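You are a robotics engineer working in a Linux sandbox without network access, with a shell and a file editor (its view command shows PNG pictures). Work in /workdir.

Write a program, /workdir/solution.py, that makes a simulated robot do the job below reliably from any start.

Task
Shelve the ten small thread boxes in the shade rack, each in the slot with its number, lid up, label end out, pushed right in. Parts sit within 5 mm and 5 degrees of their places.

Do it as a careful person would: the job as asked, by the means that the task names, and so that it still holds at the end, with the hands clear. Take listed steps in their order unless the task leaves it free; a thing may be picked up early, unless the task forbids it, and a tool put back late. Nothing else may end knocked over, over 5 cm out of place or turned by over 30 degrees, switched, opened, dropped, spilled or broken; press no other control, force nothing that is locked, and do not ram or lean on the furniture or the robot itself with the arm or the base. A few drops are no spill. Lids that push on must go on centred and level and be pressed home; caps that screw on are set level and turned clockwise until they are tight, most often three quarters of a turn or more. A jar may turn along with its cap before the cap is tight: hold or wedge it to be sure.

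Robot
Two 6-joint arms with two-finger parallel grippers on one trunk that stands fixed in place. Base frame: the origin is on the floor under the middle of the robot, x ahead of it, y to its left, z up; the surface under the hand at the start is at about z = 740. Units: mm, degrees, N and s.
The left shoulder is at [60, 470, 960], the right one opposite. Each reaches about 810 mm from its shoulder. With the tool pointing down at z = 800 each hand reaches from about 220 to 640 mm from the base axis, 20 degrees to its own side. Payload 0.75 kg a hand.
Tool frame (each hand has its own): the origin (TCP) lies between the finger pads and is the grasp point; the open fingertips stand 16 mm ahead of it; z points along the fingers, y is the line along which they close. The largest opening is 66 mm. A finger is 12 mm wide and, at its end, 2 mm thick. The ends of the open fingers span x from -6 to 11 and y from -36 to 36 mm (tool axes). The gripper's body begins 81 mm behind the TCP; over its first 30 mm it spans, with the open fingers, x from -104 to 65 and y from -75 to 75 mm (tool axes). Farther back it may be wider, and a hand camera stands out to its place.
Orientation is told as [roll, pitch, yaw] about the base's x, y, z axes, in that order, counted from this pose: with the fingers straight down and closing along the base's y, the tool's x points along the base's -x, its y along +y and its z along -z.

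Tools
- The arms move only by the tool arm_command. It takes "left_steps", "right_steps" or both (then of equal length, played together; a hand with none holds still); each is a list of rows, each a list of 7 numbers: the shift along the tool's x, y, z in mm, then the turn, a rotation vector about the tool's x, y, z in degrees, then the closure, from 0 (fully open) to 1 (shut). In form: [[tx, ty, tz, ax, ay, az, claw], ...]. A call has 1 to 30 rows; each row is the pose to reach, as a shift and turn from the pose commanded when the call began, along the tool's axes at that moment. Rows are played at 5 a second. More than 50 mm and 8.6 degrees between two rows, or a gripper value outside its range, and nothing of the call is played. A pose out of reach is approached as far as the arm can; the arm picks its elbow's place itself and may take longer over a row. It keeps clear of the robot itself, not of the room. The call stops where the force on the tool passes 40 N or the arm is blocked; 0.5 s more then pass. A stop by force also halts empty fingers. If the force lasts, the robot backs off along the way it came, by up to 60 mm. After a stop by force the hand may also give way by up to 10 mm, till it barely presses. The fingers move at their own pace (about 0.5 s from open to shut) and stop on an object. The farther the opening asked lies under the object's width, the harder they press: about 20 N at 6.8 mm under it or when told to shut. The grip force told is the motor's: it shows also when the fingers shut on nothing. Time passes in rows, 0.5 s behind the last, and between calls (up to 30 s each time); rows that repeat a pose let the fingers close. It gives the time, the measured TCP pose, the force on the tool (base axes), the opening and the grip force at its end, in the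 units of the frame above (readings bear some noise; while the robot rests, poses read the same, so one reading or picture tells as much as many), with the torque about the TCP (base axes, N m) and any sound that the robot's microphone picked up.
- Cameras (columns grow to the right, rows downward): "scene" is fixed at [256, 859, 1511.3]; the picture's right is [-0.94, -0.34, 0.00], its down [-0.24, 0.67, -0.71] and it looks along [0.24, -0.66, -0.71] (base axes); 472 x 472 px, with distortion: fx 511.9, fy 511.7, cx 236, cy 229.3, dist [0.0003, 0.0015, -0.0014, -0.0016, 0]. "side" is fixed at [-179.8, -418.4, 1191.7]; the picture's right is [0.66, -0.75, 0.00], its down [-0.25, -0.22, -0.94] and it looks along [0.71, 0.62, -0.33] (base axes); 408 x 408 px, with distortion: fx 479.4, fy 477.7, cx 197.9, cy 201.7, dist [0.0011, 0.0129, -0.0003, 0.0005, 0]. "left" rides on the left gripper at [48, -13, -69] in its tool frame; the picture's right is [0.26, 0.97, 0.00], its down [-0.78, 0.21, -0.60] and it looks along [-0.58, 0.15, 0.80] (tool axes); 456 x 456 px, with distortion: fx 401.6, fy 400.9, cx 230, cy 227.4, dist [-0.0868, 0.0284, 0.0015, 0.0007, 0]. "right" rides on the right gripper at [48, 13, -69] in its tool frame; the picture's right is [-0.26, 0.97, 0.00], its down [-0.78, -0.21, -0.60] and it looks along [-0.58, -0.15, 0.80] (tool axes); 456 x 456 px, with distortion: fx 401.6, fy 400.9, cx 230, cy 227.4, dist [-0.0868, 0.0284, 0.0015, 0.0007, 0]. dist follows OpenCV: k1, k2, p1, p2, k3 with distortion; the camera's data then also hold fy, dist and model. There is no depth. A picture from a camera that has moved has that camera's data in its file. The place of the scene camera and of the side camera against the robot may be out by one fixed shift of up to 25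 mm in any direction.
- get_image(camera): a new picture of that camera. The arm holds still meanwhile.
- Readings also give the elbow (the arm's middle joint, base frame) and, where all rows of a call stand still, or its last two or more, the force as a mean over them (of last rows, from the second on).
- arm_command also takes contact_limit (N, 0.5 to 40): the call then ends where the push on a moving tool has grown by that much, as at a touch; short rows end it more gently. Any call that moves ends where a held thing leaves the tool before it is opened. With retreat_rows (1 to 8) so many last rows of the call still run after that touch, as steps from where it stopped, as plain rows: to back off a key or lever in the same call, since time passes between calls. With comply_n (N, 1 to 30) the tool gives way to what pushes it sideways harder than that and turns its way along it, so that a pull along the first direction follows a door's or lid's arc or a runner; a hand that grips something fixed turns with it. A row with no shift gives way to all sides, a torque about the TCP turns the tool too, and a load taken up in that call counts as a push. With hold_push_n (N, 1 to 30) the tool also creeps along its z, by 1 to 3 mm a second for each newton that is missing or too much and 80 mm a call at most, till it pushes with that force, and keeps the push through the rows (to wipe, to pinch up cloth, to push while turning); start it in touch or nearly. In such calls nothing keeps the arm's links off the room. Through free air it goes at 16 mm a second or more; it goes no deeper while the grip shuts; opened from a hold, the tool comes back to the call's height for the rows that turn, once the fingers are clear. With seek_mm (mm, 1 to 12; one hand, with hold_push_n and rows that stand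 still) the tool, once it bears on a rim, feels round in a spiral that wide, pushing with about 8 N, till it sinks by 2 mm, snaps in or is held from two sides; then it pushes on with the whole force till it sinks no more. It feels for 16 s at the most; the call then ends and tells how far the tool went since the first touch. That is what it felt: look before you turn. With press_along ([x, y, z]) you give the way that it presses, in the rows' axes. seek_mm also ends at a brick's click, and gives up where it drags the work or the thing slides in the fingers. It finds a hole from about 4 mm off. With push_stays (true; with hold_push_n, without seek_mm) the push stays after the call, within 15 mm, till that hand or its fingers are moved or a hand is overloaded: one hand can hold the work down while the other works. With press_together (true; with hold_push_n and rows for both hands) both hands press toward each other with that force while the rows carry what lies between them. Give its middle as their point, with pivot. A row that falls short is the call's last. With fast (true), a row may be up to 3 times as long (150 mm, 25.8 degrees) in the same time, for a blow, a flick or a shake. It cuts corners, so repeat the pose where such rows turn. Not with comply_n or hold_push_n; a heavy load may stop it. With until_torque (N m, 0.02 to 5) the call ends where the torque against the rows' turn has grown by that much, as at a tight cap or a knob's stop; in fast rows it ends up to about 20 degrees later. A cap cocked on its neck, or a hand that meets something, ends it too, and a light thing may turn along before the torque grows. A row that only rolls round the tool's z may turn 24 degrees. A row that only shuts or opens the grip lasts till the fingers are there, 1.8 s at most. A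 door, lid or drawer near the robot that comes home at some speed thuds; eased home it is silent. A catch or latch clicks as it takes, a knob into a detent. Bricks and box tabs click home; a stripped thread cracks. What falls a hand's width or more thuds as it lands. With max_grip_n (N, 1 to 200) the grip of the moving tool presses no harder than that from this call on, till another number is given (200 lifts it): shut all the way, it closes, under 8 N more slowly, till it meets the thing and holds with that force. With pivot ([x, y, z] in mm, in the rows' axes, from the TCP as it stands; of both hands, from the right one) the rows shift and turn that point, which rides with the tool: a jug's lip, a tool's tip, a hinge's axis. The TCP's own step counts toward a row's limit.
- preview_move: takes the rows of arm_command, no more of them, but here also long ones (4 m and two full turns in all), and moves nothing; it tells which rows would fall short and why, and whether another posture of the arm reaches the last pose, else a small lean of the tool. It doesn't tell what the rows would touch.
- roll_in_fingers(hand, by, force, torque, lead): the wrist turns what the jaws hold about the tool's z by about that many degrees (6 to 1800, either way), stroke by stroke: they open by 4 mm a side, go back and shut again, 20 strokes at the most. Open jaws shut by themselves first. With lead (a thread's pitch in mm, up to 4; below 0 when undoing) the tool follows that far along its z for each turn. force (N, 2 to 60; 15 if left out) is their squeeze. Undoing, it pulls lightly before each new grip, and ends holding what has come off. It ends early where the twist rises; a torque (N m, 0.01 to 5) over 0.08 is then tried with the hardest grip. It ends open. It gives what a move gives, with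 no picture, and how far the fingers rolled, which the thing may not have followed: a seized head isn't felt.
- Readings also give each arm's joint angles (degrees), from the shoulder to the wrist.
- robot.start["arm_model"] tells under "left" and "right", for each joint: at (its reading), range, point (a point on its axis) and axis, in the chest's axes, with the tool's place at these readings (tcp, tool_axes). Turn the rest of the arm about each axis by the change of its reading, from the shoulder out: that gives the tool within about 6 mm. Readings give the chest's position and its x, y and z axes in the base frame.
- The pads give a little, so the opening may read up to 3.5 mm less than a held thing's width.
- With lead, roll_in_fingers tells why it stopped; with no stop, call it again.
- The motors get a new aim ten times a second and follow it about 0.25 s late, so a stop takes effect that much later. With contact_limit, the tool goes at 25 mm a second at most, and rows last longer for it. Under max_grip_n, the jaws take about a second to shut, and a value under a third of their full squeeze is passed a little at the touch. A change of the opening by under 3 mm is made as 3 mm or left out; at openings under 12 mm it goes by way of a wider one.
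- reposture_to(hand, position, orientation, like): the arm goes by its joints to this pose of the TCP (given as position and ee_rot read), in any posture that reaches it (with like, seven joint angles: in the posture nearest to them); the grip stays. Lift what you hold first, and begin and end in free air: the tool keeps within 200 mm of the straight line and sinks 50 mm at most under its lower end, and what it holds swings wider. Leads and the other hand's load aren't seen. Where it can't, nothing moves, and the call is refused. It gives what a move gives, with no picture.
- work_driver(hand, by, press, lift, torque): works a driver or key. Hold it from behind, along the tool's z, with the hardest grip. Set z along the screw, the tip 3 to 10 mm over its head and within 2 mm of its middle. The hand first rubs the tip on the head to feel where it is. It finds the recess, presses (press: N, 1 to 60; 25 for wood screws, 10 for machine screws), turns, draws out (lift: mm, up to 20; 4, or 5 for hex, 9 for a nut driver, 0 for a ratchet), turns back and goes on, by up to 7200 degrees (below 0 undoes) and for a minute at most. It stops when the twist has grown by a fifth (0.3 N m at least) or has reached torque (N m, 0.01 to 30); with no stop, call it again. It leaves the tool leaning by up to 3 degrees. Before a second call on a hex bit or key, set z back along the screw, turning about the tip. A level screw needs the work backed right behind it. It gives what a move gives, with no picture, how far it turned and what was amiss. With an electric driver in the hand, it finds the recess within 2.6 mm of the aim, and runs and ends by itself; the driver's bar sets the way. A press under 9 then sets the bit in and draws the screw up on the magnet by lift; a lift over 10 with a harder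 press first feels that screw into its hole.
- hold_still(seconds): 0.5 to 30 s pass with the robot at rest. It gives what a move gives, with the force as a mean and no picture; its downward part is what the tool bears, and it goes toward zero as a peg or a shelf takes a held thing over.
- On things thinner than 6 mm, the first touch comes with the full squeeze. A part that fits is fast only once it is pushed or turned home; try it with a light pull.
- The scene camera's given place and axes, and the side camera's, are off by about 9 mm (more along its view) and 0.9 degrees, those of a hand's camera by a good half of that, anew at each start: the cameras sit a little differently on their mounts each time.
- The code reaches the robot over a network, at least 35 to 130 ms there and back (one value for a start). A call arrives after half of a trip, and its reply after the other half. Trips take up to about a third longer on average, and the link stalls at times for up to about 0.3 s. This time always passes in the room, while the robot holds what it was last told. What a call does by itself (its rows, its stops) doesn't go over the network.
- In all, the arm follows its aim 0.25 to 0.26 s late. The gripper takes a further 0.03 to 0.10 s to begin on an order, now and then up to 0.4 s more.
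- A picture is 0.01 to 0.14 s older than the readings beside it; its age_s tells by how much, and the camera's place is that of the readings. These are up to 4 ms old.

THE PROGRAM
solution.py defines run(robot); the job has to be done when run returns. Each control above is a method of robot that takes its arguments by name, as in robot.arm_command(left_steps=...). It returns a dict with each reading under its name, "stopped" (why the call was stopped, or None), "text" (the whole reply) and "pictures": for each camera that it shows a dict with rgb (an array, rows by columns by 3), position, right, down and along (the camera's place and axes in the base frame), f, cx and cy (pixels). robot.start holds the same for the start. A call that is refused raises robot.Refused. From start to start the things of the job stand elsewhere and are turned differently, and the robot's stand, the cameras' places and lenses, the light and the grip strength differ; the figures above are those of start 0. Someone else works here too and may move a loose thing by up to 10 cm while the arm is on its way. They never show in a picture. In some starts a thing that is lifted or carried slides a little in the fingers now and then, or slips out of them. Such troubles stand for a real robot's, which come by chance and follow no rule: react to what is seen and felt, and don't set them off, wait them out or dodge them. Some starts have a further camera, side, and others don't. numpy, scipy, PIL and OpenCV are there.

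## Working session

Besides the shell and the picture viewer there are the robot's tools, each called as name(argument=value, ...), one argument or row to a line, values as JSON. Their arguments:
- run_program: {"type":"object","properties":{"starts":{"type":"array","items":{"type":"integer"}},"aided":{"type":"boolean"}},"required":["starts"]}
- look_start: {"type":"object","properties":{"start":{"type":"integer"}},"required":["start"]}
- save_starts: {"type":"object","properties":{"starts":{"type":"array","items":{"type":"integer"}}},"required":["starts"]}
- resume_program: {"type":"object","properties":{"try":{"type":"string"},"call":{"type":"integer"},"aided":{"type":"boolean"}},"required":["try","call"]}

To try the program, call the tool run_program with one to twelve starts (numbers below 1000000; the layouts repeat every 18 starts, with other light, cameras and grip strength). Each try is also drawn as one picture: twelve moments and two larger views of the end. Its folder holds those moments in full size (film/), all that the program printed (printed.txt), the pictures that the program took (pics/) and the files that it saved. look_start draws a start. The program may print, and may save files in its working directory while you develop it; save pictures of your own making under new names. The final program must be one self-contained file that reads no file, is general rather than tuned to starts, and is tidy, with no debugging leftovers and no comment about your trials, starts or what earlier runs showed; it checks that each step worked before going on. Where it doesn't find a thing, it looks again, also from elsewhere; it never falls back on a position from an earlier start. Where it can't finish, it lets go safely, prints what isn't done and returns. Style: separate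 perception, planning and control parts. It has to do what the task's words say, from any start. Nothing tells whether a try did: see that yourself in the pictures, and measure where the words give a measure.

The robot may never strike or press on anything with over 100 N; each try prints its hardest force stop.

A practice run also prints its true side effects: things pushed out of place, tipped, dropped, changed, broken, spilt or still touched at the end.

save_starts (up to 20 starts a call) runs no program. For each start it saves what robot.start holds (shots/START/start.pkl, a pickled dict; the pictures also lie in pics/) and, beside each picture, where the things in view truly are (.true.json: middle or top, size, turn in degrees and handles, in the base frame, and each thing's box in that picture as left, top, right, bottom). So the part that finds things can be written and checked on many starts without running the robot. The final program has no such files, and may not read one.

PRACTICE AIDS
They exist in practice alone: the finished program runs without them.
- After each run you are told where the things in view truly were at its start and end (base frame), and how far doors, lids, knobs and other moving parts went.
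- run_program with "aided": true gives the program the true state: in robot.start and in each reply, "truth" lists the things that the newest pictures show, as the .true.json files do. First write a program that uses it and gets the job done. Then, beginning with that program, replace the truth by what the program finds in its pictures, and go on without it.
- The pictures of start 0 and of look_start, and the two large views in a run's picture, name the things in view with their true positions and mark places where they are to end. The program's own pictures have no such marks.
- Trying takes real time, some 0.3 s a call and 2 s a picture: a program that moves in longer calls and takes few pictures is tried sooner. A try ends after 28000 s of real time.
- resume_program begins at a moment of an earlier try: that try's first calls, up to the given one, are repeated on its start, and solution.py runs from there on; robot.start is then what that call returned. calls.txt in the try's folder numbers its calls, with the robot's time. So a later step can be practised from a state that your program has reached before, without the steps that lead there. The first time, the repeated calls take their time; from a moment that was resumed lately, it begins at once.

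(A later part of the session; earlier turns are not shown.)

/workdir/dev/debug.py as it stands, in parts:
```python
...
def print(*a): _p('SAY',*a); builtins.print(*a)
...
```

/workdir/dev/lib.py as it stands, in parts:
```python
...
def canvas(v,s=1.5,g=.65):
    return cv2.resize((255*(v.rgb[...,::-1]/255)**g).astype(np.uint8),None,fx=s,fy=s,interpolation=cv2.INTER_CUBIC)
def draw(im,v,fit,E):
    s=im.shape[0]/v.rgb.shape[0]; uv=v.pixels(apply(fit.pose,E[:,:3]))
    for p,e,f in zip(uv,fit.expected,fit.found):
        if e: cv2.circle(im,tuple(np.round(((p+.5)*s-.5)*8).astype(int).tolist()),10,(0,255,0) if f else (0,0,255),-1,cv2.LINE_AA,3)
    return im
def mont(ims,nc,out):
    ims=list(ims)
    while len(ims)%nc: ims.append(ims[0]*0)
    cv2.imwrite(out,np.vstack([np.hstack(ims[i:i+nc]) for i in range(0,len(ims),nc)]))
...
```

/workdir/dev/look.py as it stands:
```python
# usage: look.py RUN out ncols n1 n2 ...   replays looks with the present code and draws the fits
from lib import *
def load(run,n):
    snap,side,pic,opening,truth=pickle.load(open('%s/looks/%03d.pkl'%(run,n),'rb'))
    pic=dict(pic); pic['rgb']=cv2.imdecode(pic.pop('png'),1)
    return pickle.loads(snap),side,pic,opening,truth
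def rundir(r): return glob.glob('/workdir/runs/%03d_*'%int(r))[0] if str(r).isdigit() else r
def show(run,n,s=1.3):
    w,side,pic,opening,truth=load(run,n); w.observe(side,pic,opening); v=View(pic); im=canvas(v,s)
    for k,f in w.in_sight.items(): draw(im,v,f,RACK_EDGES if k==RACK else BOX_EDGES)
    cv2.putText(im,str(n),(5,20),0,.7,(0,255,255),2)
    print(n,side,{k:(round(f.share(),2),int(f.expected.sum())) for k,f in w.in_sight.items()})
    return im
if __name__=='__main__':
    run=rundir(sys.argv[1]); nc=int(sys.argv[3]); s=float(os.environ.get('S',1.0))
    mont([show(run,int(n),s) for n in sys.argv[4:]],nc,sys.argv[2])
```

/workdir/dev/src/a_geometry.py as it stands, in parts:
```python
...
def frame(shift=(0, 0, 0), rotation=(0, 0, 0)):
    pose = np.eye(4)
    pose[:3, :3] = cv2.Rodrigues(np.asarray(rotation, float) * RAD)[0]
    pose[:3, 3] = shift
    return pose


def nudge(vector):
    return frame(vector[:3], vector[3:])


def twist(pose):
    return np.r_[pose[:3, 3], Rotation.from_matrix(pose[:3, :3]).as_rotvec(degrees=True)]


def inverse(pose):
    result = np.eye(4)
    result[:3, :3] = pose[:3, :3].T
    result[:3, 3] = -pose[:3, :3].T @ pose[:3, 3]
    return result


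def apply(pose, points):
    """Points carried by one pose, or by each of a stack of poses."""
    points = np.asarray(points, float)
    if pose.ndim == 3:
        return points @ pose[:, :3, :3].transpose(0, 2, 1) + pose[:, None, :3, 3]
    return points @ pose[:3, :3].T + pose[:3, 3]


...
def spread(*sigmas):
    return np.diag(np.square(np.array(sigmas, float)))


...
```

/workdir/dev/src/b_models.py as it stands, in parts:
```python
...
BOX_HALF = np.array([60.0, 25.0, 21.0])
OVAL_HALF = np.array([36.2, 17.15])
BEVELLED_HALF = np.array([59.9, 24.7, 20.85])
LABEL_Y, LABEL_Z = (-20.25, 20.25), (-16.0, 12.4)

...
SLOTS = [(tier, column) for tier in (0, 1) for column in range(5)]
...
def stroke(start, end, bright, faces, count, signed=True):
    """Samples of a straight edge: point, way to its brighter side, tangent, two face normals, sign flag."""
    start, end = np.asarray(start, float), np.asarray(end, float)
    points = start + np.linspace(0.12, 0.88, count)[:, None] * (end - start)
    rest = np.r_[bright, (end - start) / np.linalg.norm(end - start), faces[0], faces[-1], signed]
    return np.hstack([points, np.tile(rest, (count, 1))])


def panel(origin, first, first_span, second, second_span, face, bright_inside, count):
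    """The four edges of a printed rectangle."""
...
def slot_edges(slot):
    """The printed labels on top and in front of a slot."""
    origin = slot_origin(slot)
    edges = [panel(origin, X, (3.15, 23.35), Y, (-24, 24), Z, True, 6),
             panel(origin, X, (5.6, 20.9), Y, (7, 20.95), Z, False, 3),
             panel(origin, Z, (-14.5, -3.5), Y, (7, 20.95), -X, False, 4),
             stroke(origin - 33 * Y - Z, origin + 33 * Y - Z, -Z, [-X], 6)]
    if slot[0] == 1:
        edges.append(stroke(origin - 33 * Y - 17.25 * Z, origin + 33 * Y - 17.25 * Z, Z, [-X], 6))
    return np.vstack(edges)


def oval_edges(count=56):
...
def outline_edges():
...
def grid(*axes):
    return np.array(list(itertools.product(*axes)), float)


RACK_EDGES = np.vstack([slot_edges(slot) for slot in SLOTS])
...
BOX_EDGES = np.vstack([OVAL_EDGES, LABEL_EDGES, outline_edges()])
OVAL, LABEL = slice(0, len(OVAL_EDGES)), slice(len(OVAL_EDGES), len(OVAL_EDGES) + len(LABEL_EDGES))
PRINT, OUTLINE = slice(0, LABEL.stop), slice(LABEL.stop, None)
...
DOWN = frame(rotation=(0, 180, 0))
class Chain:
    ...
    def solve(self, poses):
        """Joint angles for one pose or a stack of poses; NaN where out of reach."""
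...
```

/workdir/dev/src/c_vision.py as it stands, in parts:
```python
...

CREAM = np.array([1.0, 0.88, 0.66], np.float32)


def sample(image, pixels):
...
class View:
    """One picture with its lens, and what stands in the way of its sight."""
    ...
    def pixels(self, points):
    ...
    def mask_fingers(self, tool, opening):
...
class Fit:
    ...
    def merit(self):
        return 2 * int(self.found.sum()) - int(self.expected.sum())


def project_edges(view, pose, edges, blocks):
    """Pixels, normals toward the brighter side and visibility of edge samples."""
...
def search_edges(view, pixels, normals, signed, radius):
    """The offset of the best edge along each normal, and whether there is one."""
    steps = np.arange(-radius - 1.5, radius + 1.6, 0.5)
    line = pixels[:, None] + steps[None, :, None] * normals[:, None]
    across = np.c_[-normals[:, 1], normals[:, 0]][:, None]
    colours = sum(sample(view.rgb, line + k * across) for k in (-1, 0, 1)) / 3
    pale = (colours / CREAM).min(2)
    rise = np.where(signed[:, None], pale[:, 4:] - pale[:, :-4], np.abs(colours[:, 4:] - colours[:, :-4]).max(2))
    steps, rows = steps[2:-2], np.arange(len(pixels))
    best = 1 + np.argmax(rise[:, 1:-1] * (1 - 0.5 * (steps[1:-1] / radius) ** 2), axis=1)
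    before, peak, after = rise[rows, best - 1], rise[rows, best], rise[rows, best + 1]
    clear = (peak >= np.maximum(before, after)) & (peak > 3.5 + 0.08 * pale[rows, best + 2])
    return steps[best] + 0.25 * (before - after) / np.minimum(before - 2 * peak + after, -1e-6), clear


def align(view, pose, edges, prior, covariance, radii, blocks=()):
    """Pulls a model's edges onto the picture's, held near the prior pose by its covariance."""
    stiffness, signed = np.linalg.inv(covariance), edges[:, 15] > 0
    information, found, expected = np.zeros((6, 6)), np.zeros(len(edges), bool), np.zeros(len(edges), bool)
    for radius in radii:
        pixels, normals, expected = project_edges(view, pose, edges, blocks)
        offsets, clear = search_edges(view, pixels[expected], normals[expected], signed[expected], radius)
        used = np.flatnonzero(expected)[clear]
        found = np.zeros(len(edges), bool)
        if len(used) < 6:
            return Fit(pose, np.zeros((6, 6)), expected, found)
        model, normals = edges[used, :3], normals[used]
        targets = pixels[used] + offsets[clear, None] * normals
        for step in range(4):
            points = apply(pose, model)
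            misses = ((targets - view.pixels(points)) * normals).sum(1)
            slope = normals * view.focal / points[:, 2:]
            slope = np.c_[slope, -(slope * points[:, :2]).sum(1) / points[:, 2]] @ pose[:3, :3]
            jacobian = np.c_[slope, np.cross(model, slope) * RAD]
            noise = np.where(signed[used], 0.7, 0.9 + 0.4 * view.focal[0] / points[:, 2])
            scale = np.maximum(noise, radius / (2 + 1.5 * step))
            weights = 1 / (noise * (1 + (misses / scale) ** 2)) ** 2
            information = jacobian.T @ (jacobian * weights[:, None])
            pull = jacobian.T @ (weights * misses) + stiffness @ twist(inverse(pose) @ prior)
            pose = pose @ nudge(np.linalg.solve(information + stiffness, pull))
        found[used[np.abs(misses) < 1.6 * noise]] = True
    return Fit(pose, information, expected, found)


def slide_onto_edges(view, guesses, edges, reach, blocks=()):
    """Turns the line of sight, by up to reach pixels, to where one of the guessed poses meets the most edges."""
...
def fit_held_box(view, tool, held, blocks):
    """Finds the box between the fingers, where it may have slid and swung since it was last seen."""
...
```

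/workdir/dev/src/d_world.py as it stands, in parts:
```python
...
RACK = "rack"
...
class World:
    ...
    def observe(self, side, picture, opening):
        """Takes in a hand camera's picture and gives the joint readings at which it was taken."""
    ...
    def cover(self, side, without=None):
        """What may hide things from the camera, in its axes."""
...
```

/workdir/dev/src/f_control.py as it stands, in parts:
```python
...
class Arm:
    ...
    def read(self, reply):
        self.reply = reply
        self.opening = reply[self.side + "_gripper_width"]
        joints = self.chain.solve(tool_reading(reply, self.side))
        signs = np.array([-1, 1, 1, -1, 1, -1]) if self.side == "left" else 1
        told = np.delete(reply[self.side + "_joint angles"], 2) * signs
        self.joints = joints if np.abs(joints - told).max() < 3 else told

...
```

View /workdir/v/a.png

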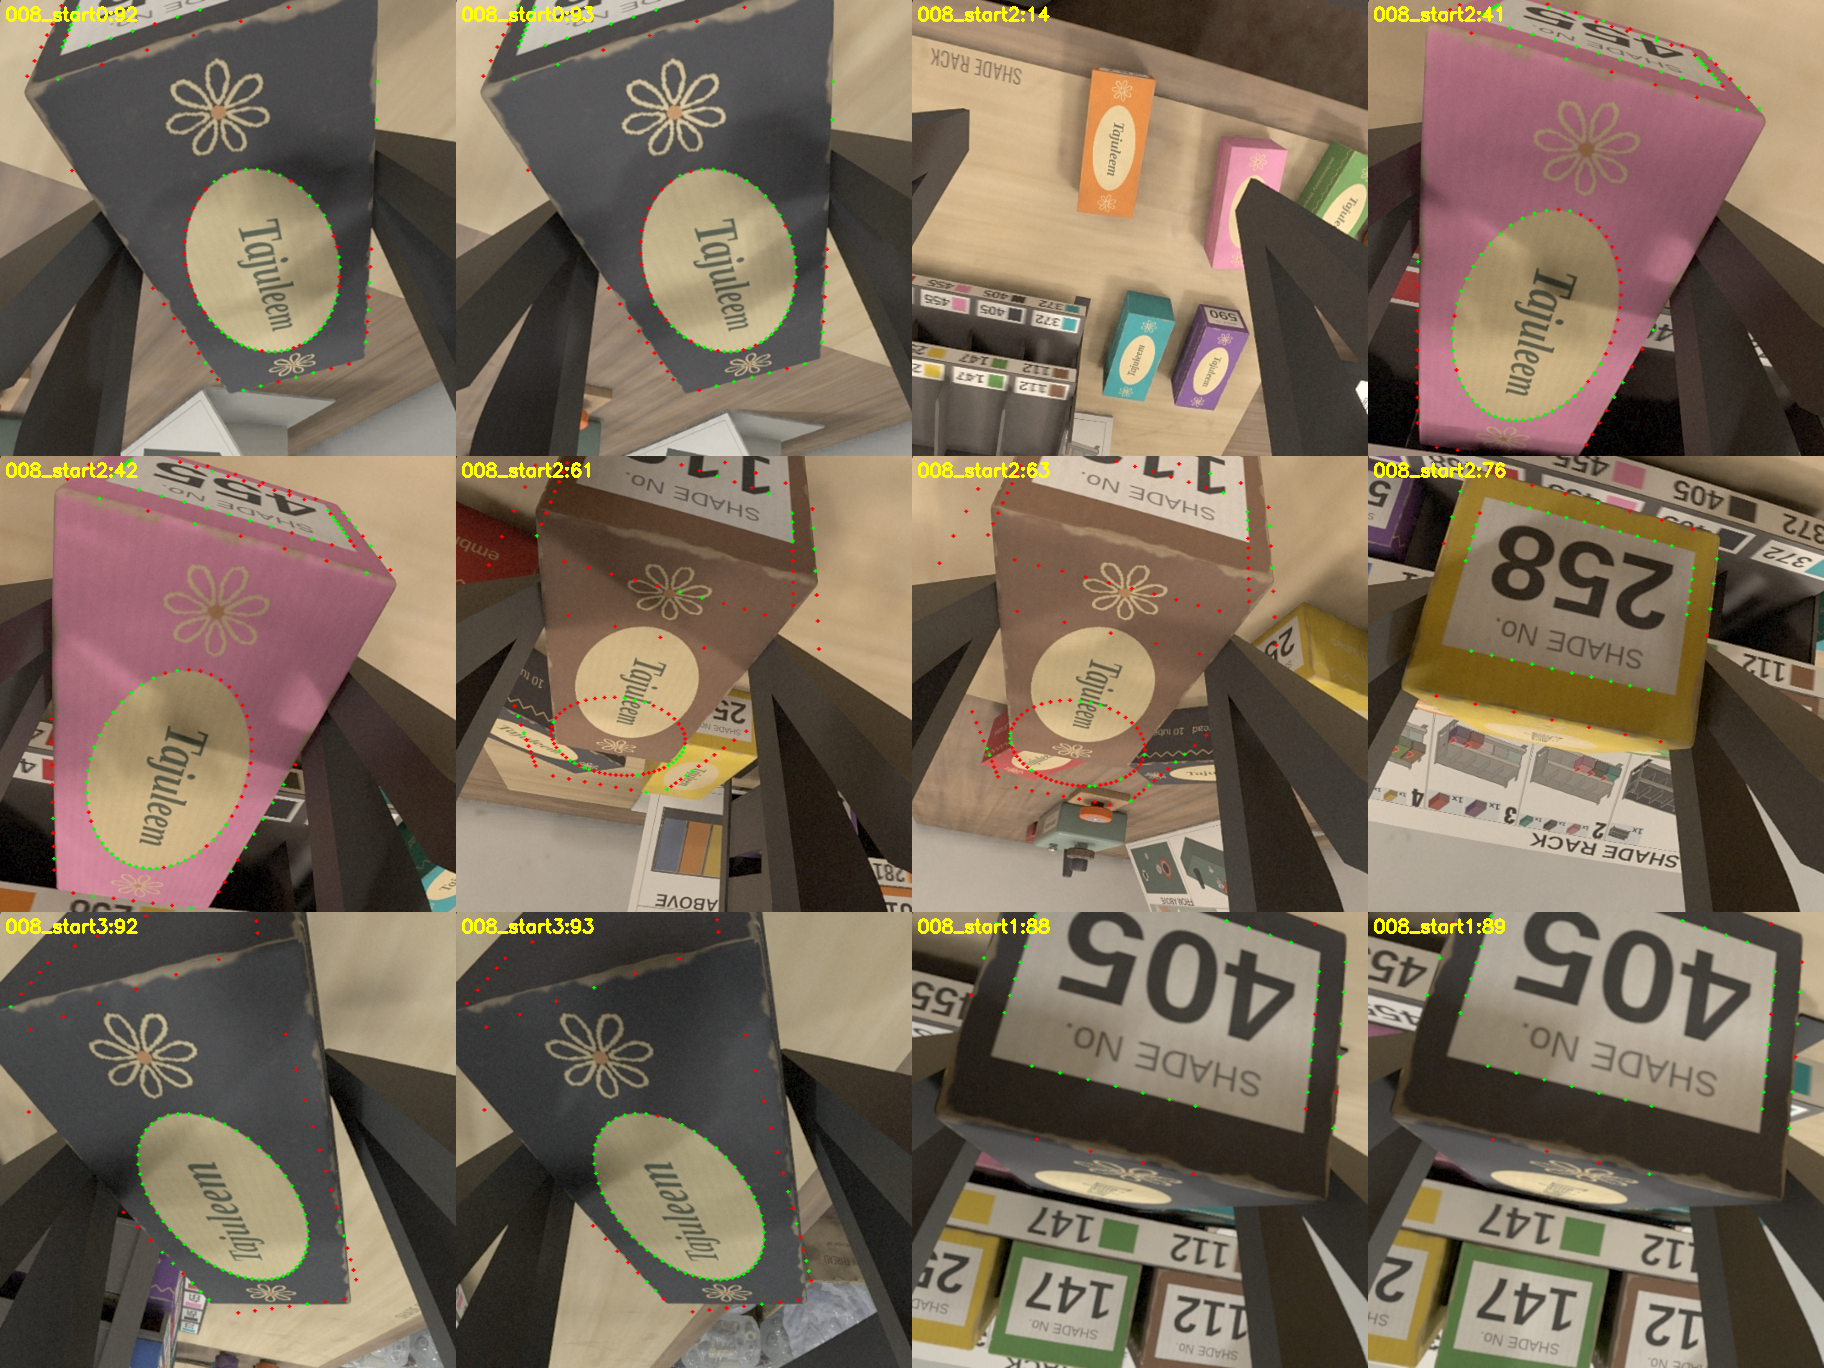

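```bash
cd /workdir/dev; cat > refine.py <<'E'
from look import *
import scipy.sparse as sp
items=[]
for run in sorted(glob.glob('/workdir/runs/008_*')):
    last=None
    for f in sorted(glob.glob(run+'/looks/*.pkl')):
        n=int(f[-7:-4]); w,side,pic,opening,truth=load(run,n)
        if not(w.load and w.load.side==side) or (last==w.load.slot): 
            if not w.load: last=None
            continue
        last=w.load.slot
        v=View(pic); mount=w.estimate.mounts[side]; v.mask_fingers(inverse(mount),opening)
        w.last_joints[side]=w.estimate.chains[side].solve(v.told@inverse(w.told_mounts[side]))
        g=fit_held_box(v,inverse(mount),w.load.pose,w.cover(side,w.load.slot))
        if g is None: continue
        px,nm,ex=project_edges(v,g.pose,BOX_EDGES,[]); off,cl=search_edges(v,px[ex],nm[ex],BOX_EDGES[ex,15]>0,5)
        idx=np.flatnonzero(ex)[cl]; items.append((run[-1],n,side,w.load.slot,v,g.pose,idx,px[idx]+off[cl,None]*nm[idx],nm[idx]))
print(len(items))
pickle.dump([(a,b,c,d,(v.focal,v.centre,v.lens),e,f,g,h) for a,b,c,d,v,e,f,g,h in items],open('../v/items.pkl','wb'))
E
python refine.py; cat > refine2.py <<'E'
from lib import *
items=pickle.load(open('../v/items.pkl','rb'))
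class V: pixels=View.pixels
N=len(BOX_EDGES); runs=sorted({(i[0],i[2]) for i in items})
# shared: normal offset for every oval sample (harmonics), each label edge, each outline edge
ang=np.arange(56)*2*np.pi/56
H=np.c_[np.ones(56),np.cos(ang),np.sin(ang),np.cos(2*ang),np.sin(2*ang),np.cos(3*ang),np.sin(3*ang),np.cos(4*ang),np.sin(4*ang)]
B=np.zeros((N,9+4+12)); B[:56,:9]=H
for k in range(4): B[56+10*k:66+10*k,9+k]=1
i=96
for k,c in enumerate([14]*4+[7]*8): B[i:i+c,13+k]=1; i+=c
NS=B.shape[1]
def res(p,full=False):
    P=BOX_EDGES[:,:3]+(B@p[:NS])[:,None]*BOX_EDGES[:,3:6]; out=[]
    for j,(r,n,side,slot,cam,pose,idx,tg,nm) in enumerate(items):
        v=V(); c=p[NS+3*runs.index((r,side)):][:3]; v.focal=cam[0]*(1+c[0]/100*FREE); v.centre=cam[1]+c[1:]*0; v.lens=cam[2]
        pts=apply(pose@nudge(p[NS+3*len(runs)+6*j:][:6]),P[idx]); e=((tg-v.pixels(pts))*nm).sum(1)
        out.append(e*(np.where(idx<96,1,.4) if not full else 1))
    return out if full else np.concatenate(out+[p[:13]*.5,p[13:NS]*1,p[NS:NS+3*len(runs)]*.3])
from scipy.sparse import lil_matrix
for FREE in (0,1):
    p=np.zeros(NS+3*len(runs)+6*len(items)); r0=res(p); S=lil_matrix((len(r0),len(p)),dtype=int); S[:,:NS+3*len(runs)]=1; a=0
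    for j,it in enumerate(items): S[a:a+len(it[6]),NS+3*len(runs)+6*j:NS+3*len(runs)+6*j+6]=1; a+=len(it[6])
    s=least_squares(res,p,jac_sparsity=S,loss='soft_l1',f_scale=.5,x_scale='jac',max_nfev=60); p=s.x
    print('cost',s.cost,'oval',p[:9],'label',p[9:13],'outline',p[13:NS]); print(runs,p[NS:NS+3*len(runs):3])
    o=res(p,True)
    for nme,lo,hi in (('oval',0,56),('label',56,96),('outline',96,999)):
        e=np.concatenate([x[(it[6]>=lo)&(it[6]<hi)] for x,it in zip(o,items)]); print(nme,len(e),np.quantile(np.abs(e),[.5,.75,.9]))
    print('pose change',np.median(p[NS+3*len(runs):].reshape(-1,6),0),np.std(p[NS+3*len(runs):].reshape(-1,6),0))
print(BOX_EDGES[56:96:10,:6])
E
time python refine2.py
```

```text
50
cost 91.14577040240266 oval [ 0.11 -0.22 -0.06 -0.15  0.01 -0.05 -0.01 -0.02  0.  ] label [ 0.73 -0.35  0.51  0.37] outline [ 0.   -0.37  0.   -0.23 -0.21  0.19  0.14 -0.   -0.46 -0.29 -0.1  -0.11]
[('0', 'left'), ('0', 'right'), ('1', 'left'), ('1', 'right'), ('2', 'left'), ('2', 'right'), ('3', 'left'), ('3', 'right')] [0. 0. 0. 0. 0. 0. 0. 0.]
oval 2464 [0.07 0.13 0.2 ]
label 1442 [0.06 0.11 0.17]
outline 1955 [0.25 0.47 1.13]
pose change [-0.51 -0.11  0.27  0.3   0.2   0.19] [0.56 0.06 0.28 0.23 0.42 0.13]
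cost 90.61122384273062 oval [ 0.12 -0.22 -0.06 -0.14  0.01 -0.04 -0.01 -0.02  0.  ] label [ 0.72 -0.35  0.51  0.37] outline [ 0.   -0.37  0.   -0.23 -0.21  0.18  0.14 -0.01 -0.46 -0.29 -0.1  -0.12]
[('0', 'left'), ('0', 'right'), ('1', 'left'), ('1', 'right'), ('2', 'left'), ('2', 'right'), ('3', 'left'), ('3', 'right')] [ 0.03  0.32  0.21 -0.03 -0.01 -0.21  0.03  0.3 ]
oval 2464 [0.07 0.12 0.19]
label 1442 [0.06 0.11 0.17]
outline 1955 [0.25 0.48 1.14]
pose change [-0.48 -0.1   0.27  0.3   0.2   0.19] [0.55 0.06 0.28 0.23 0.41 0.13]
[[-60.   -15.39 -16.     0.     0.     1.  ]
 [-60.   -15.39  12.4   -0.    -0.    -1.  ]
 [-60.   -20.25 -12.59   0.     1.     0.  ]
 [-60.    20.25 -12.59  -0.    -1.    -0.  ]]
real	0m7.896s
user	0m7.934s
sys	0m0.080s
```

```bash
cd /workdir/dev; cat > refine.py <<'E'
from look import *
items=[]; rng=np.random.default_rng(0)
for run in sorted(glob.glob('/workdir/runs/008_*')):
    last=None
    for f in sorted(glob.glob(run+'/looks/*.pkl')):
        n=int(f[-7:-4]); w,side,pic,opening,truth=load(run,n)
        if w.load and last==w.load.slot: continue
        last=w.load and w.load.slot
        w.observe(side,pic,opening); v=View(pic); v.mask_fingers(inverse(w.estimate.mounts[side]),opening)
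        for k,g in w.in_sight.items():
            E=RACK_EDGES if k==RACK else BOX_EDGES
            if k!=RACK and k!=last and (rng.random()<.5 or g.expected[PRINT].sum()<70): continue
            if k==RACK and (g.expected.sum()<150 or rng.random()<.4): continue
            px,nm,ex=project_edges(v,g.pose,E,[]); ex=g.expected; off,cl=search_edges(v,px[ex],nm[ex],E[ex,15]>0,5 if k==last else 2.5)
            idx=np.flatnonzero(ex)[cl]; items.append((run[-1],n,side,k,(v.focal,v.centre,v.lens),g.pose,idx,px[idx]+off[cl,None]*nm[idx],nm[idx]))
print(len(items))
pickle.dump(items,open('../v/items.pkl','wb'))
E
time python refine.py; cat > refine2.py <<'E'
from lib import *
import lib
items=[i for i in pickle.load(open('../v/items.pkl','rb')) if i[3]!=RACK]
class V: pixels=View.pixels
runs=sorted({(i[0],i[2]) for i in items}); NS=11
def model(p):
    lib.OVAL_HALF=np.array([36.2,17.15])+p[:2]; lib.BEVELLED_HALF=np.array([59.9,24.7,20.85])+p[2:5]
    o=oval_edges(); o[:,2]+=p[9]; o[:,0]+=p[10]
    return np.vstack([o,panel(-(BOX_HALF[0]+p[8])*X,Y,(-20.25-p[5],20.25+p[5]),Z,(-16+p[6],12.4+p[7]),-X,True,10),outline_edges()])[:,:3]
def res(p,full=False):
    P=model(p); out=[]
    for j,(r,n,side,slot,cam,pose,idx,tg,nm) in enumerate(items):
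        v=V(); d=p[NS+runs.index((r,side))]; v.focal,v.centre,v.lens=cam
        pts=apply(pose@nudge(p[NS+len(runs)+6*j:][:6]),P[idx]); e=((tg-v.pixels(pts))*nm).sum(1)+d*(idx<96)
        out.append(e*(np.where(idx<96,1,.4) if not full else 1))
    return out if full else np.concatenate(out+[p[:NS]*np.array([.1,.1,15,15,15,.1,.1,.1,15,15,15])])
from scipy.sparse import lil_matrix
p=np.zeros(NS+len(runs)+6*len(items)); r0=res(p); S=lil_matrix((len(r0),len(p)),dtype=int); S[:,:NS+len(runs)]=1; a=0
for j,it in enumerate(items): S[a:a+len(it[6]),NS+len(runs)+6*j:NS+len(runs)+6*j+6]=1; a+=len(it[6])
s=least_squares(res,p,jac_sparsity=S,loss='soft_l1',f_scale=.4,x_scale='jac',max_nfev=40); p=s.x
print(len(items),'cost',s.cost,'oval',np.array([36.2,17.15])+p[:2],'bev',np.array([59.9,24.7,20.85])+p[2:5],'label',20.25+p[5],-16+p[6],12.4+p[7],'planes',p[8:11]); print(runs,p[NS:NS+len(runs)])
o=res(p,True)
for z0,z1 in ((0,110),(110,200),(200,999)):
  for nme,lo,hi in (('oval',0,56),('label',56,96),('outline',96,999)):
    e=np.concatenate([x[(it[6]>=lo)&(it[6]<hi)] for x,it in zip(o,items) if z0<np.linalg.norm(it[5][:3,3])<z1]); print(z0,nme,len(e),np.median(e).round(2),np.quantile(np.abs(e),[.5,.75,.9]))
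E
time python refine2.py
```

```text
209
147 cost 427.21229891189705 oval [36.05 16.89] bev [59.9  24.43 20.56] label 19.83216652465358 -15.17587185150806 12.410398433521529 planes [ 0.16 -0.2   0.03]
[('0', 'left'), ('0', 'right'), ('1', 'left'), ('1', 'right'), ('2', 'left'), ('2', 'right'), ('3', 'left'), ('3', 'right')] [0.34 0.4  0.43 0.35 0.29 0.56 0.36 0.32]
0 oval 1284 0.0 [0.08 0.14 0.23]
0 label 569 -0.01 [0.1  0.21 0.61]
0 outline 869 -0.26 [0.55 1.03 1.78]
110 oval 2994 -0.05 [0.14 0.25 0.35]
110 label 1914 -0.03 [0.13 0.29 0.53]
110 outline 2569 0.18 [0.49 0.76 1.16]
200 oval 3112 0.05 [0.08 0.13 0.2 ]
200 label 1985 0.03 [0.11 0.2  0.28]
200 outline 2797 0.33 [0.4  0.66 1.  ]
real	1m24.828s
user	1m24.316s
sys	0m1.291s

real	0m6.731s
user	0m8.925s
sys	0m0.119s
```

```bash
cd /workdir/dev; sed -i 's/np.array(\[.1,.1,15,15,15,.1,.1,.1,15,15,15\])/np.array([.1,.1,1,1,1,.1,.1,.1,3,3,1])/' refine2.py; python refine2.py; cat > refine3.py <<'E'
from lib import *
items=[i for i in pickle.load(open('../v/items.pkl','rb')) if i[3]==RACK]
class V: pixels=View.pixels
p0=np.array([3.15,23.35,24,5.6,20.9,7,20.95,-14.5,-3.5,7,20.95,-1,-17.25,-74,66.,0,0]); NS=len(p0)
def model(q):
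    out=[]
    for t,c in SLOTS:
        o=np.array([(q[13],-48.9)[t],(2-c)*56,100.4-q[14]*(1-t)]); f=o+X*q[15+t]
        e=[panel(o,X,q[0:2],Y,(-q[2],q[2]),Z,True,6),panel(o,X,q[3:5],Y,q[5:7],Z,False,3),panel(f,Z,q[7:9],Y,q[9:11],-X,False,4),stroke(f-33*Y+q[11]*Z,f+33*Y+q[11]*Z,-Z,[-X],6)]
        if t: e.append(stroke(f-33*Y+q[12]*Z,f+33*Y+q[12]*Z,Z,[-X],6))
        out+=e
    return np.vstack(out)[:,:3]
def res(p,full=False):
    P=model(p0+p[:NS]); out=[]
    for j,(r,n,side,slot,cam,pose,idx,tg,nm) in enumerate(items):
        v=V(); v.focal,v.centre,v.lens=cam
        pts=apply(pose@nudge(p[NS+6*j:][:6]),P[idx]); out.append(((tg-v.pixels(pts))*nm).sum(1)+.37)
    return np.concatenate(out+[p[:NS]*1])
from scipy.sparse import lil_matrix
p=np.zeros(NS+6*len(items)); r0=res(p); S=lil_matrix((len(r0),len(p)),dtype=int); S[:,:NS]=1; a=0
for j,it in enumerate(items): S[a:a+len(it[6]),NS+6*j:NS+6*j+6]=1; a+=len(it[6])
s=least_squares(res,p,jac_sparsity=S,loss='soft_l1',f_scale=.3,x_scale='jac',max_nfev=40); p=s.x
print(len(items),p0,'\n',p0+p[:NS],np.quantile(np.abs(s.fun),[.5,.75,.9]),np.quantile(np.abs(r0-.37),[.5,.75,.9]),np.median(p[NS:].reshape(-1,6),0))
E
python refine3.py
```

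```text
147 cost 422.1210139707814 oval [36.   16.86] bev [59.81 24.37 20.48] label 19.784425408248126 -15.155670722628997 12.360483436175784 planes [ 0.07 -0.28  0.04]
[('0', 'left'), ('0', 'right'), ('1', 'left'), ('1', 'right'), ('2', 'left'), ('2', 'right'), ('3', 'left'), ('3', 'right')] [0.33 0.4  0.42 0.34 0.28 0.55 0.35 0.32]
0 oval 1284 0.0 [0.08 0.14 0.23]
0 label 569 -0.01 [0.1  0.21 0.61]
0 outline 869 -0.24 [0.55 1.02 1.79]
110 oval 2994 -0.05 [0.14 0.25 0.35]
110 label 1914 -0.03 [0.13 0.29 0.52]
110 outline 2569 0.18 [0.49 0.76 1.17]
200 oval 3112 0.05 [0.08 0.13 0.2 ]
200 label 1985 0.03 [0.11 0.2  0.28]
200 outline 2797 0.33 [0.4  0.66 1.  ]
62 [  3.15  23.35  24.     5.6   20.9    7.    20.95 -14.5   -3.5    7.    20.95  -1.   -17.25 -74.    66.     0.     0.  ] 
 [  3.46  23.19  23.71   5.45  21.2    6.76  21.08 -14.7   -3.21   6.74  21.14  -1.11 -17.02 -74.17  65.97  -0.05  -0.06] [0.12 0.22 0.36] [0.13 0.29 0.45] [ 0.19  0.03 -0.05 -0.   -0.04  0.  ]
```

```bash
cd /workdir; cat > dev/ed.py <<'E'
def sub(f,a,b):
    import glob
    f=glob.glob('/workdir/dev/src/%s*'%f)[0]
    s=open(f).read(); assert s.count(a)==1,(f,a,s.count(a)); open(f,'w').write(s.replace(a,b))
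def between(f,a,b,new):
    import glob
    f=glob.glob('/workdir/dev/src/%s*'%f)[0]
    s=open(f).read(); assert s.count(a)==1,(f,a,s.count(a)); i=s.index(a); j=s.index(b,i+len(a)) if b else len(s); open(f,'w').write(s[:i]+new+s[j:])
E
cd dev; python - <<'E'
from ed import *
sub('b','''OVAL_HALF = np.array([36.2, 17.15])
BEVELLED_HALF = np.array([59.9, 24.7, 20.85])
LABEL_Y, LABEL_Z = (-20.25, 20.25), (-16.0, 12.4)''','''OVAL_HALF = np.array([36.0, 16.87])
BEVELLED_HALF = np.array([59.8, 24.45, 20.65])
LABEL_Y, LABEL_Z = (-19.8, 19.8), (-15.0, 12.55)''')
sub('b','(3.15, 23.35), Y, (-24, 24)','(3.4, 23.2), Y, (-23.7, 23.7)')
sub('b','(5.6, 20.9), Y, (7, 20.95)','(5.45, 21.2), Y, (6.75, 21.1)')
sub('b','(-14.5, -3.5), Y, (7, 20.95)','(-14.7, -3.2), Y, (6.75, 21.1)')
sub('b','origin - 33 * Y - 17.25 * Z, origin + 33 * Y - 17.25 * Z','origin - 33 * Y - 17 * Z, origin + 33 * Y - 17 * Z')
sub('c','CREAM = np.array([1.0, 0.88, 0.66], np.float32)\n','CREAM = np.array([1.0, 0.88, 0.66], np.float32)\nBLOOM = 0.37  # pixels by which a bright area spreads over its edge\n')
sub('c','''    return steps[best] + 0.25 * (before - after) / np.minimum(before - 2 * peak + after, -1e-6), clear''','''    refinement = 0.25 * (before - after) / np.minimum(before - 2 * peak + after, -1e-6)
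    return steps[best] + refinement + BLOOM * signed, clear''')
sub('c','noise = np.where(signed[used], 0.7, 0.9 + 0.4 * view.focal[0] / points[:, 2])','''magnification = view.focal[0] / points[:, 2]
            noise = np.where(signed[used], 0.55 + 0.1 * magnification, 0.9 + 0.4 * magnification)''')
E
python - <<'E'
from look import *
ims=[]
for a,gs in (('008_start2:61',[(-34,8,t,0) for t in range(0,25,3)]),('008_start3:92',[(14,12,18,r) for r in range(-20,21,5)]),('008_start0:92',[(-14,12,12,r) for r in range(-20,21,5)])):
    r,n=a.split(':'); run='/workdir/runs/'+r; w,side,pic,opening,truth=load(run,int(n))
    v=View(pic); mount=w.estimate.mounts[side]; v.mask_fingers(inverse(mount),opening); im=canvas(v,1.2)
    best=None; print(twist(inverse(w.load.pose)@DOWN))
    for dx,dz,sw,ro in grid((-20,-10,0,10,20),(-5,5,15),range(-30,31,10),(0,)):
        g=inverse(mount)@frame((dx,0,dz),(ro,sw,0))@w.load.pose
        g=slide_onto_edges(v,[g],BOX_EDGES[PRINT],40)
        f=align(v,g,BOX_EDGES,g,spread(20,20,20,10,10,10),(20,15,12,9,6,4,3,2))
        if best is None or f.merit()>best.merit(): best=f
    f=best; draw(im,v,f,BOX_EDGES); ims.append(im)
    print(a,[(int(f.found[p].sum()),int(f.expected[p].sum())) for p in (OVAL,LABEL,OUTLINE)],twist(inverse(mount@f.pose)@DOWN),twist(mount@f.pose@inverse(w.load.pose)))
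mont(ims,3,'../v/a.png')
E
grep -B12 "look 92 " ../runs/008_start3/printed.txt | grep -v allow | cut -c1-200;grep -B14 "look 61 " ../runs/008_start2/printed.txt | grep -v allow | cut -c1-200
```

```text
[-34.   0.   8.   0. -24.   0.]
008_start2:61 [(52, 56), (22, 22), (27, 44)] [-33.34  -0.29  31.02   1.35 -25.59   0.76] [10.54 -0.16 20.48  1.47  1.59  0.46]
[ 14.    -0.    12.    18.82  -0.   179.01]
008_start3:92 [(44, 56), (0, 0), (29, 42)] [ 15.6   -1.64  11.76  18.43 -14.22 178.21] [-1.6  -1.62  0.35 -9.05 -0.19  0.67]
[-14.   0.  12.   0. -12.   0.]
008_start0:92 [(48, 56), (16, 16), (18, 40)] [-14.9   -1.13  12.17   6.62 -11.77   0.67] [-0.85  1.08  0.48  6.64 -0.22 -0.03]
[329 639]   mv l 15.0 [504. 351. 814.] err [ 0.6 -0.1  0.7] w 27.8
[330 643]   mv l 10.0 [569. 351. 814.] err [-1.4 -1.2 -0.1] w 27.8
[331 646]   mv l 22.0 [504. 350. 838.] err [ 0.8 -1.8  2.6] w 27.8
[333 648] look 90 l rack:0.86/150 00:0.72/87 10:0.74/68 11:0.69/39 dtool [-0.1  0.5  0.1]   
[333 648]   offset [ 0.7  1.3  0.3 -0.  -0.8  0. ]
[333 648] DO ('right', (0, 1), '44', array([-14.,  12.,  12., -12., 180.]), array([562.7, -69.5, 766.8,   0.3,  -0.2, -68.5]), array([445.2, -28.9, -59.7]))
[334 654]   mv l 34.0 [ 301.  470. 1072.] err [0.5 0.3 1.6] w 65.9
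[335 660]   mv r 34.0 [ 564. -111.  842.] err [-0.3  0.1  0.7] w 65.9
[336 660] look 91 r rack:0.83/184 01:0.80/109 dtool [-0.2 -0.6  0.3]   
[337 662]   mv r 22.0 [561. -85. 817.] err [1.2 0.9 1.1] w 65.9
[338 664]   mv r 10.0 [568. -82. 780.] err [0.2 0.7 0.9] w 65.9
[340 668]   mv r 15.0 [569. -82. 839.] err [-1.1 -0.6 -4.9] w 50.7
[341 668] look 92 r rack:0.73/92 dtool [-0.   0.  -0.3] held [ 14.   -0.   12.   18.8  -0.  179. ] False  
[213 401] look 58 l rack:0.80/214 11:0.84/159 02:0.82/40 dtool [ 0.5  0.3 -0.2]  MOVED 11[-4.5 -1.2 -0.9 -0.1  0.1  0.2] 
[213 401] PUSH ((1, 1), array([-39.8,   0.1,  -0.4,  -0. ,   0.1,   0.5]))
[215 408]   mv l 15.0 [475. 244. 882.] err [-0.1 -0.2  2.4] w 27.6
[216 409]   mv l 10.0 [475. 244. 880.] err [-0.2  0.1 -0.4] w 27.6
[217 412]   mv l 10.0 [529. 244. 881.] err [-0.9 -0.5  1.3] w 27.6
[218 414]   mv l 22.0 [476. 244. 904.] err [ 0.7 -0.4  2.6] w 27.6
[220 415] look 59 l rack:0.78/192 00:0.80/49 02:0.89/38 11:0.82/159 dtool [-0.4 -0.2  0.1]   
[220 415]   offset [ 1.2 -0.2 -0.4  0.   0.1 -0.1]
[220 415] DO ('left', (1, 0), '9', array([-34.,   8.,  24.,   0.,   0.]), array([393. , -78.6, 766.9,  -0. ,   0. ,  -0.3]), None)
[221 421]   mv l 34.0 [338. -79. 843.] err [-0.3 -0.7 -0.1] w 65.8
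[222 421] look 60 l 01:0.79/144 10:0.88/121 12:0.88/171 dtool [-0.2 -0.2 -0.4]   
[223 423]   mv l 22.0 [358. -79. 813.] err [-0.8 -0.2  0.1] w 65.8
[224 425]   mv l 10.0 [360. -77. 775.] err [ 0.9  1.5 -0.5] w 65.8
[226 429]   mv l 15.0 [360. -73. 827.] err [ 0.1  1.7 -6.9] w 48.5
[227 429] look 61 l 12:0.64/153 01:0.69/84 dtool [-0.2 -0.2  0.3] held [-34.   0.   8.   0. -24.   0.] False  
```

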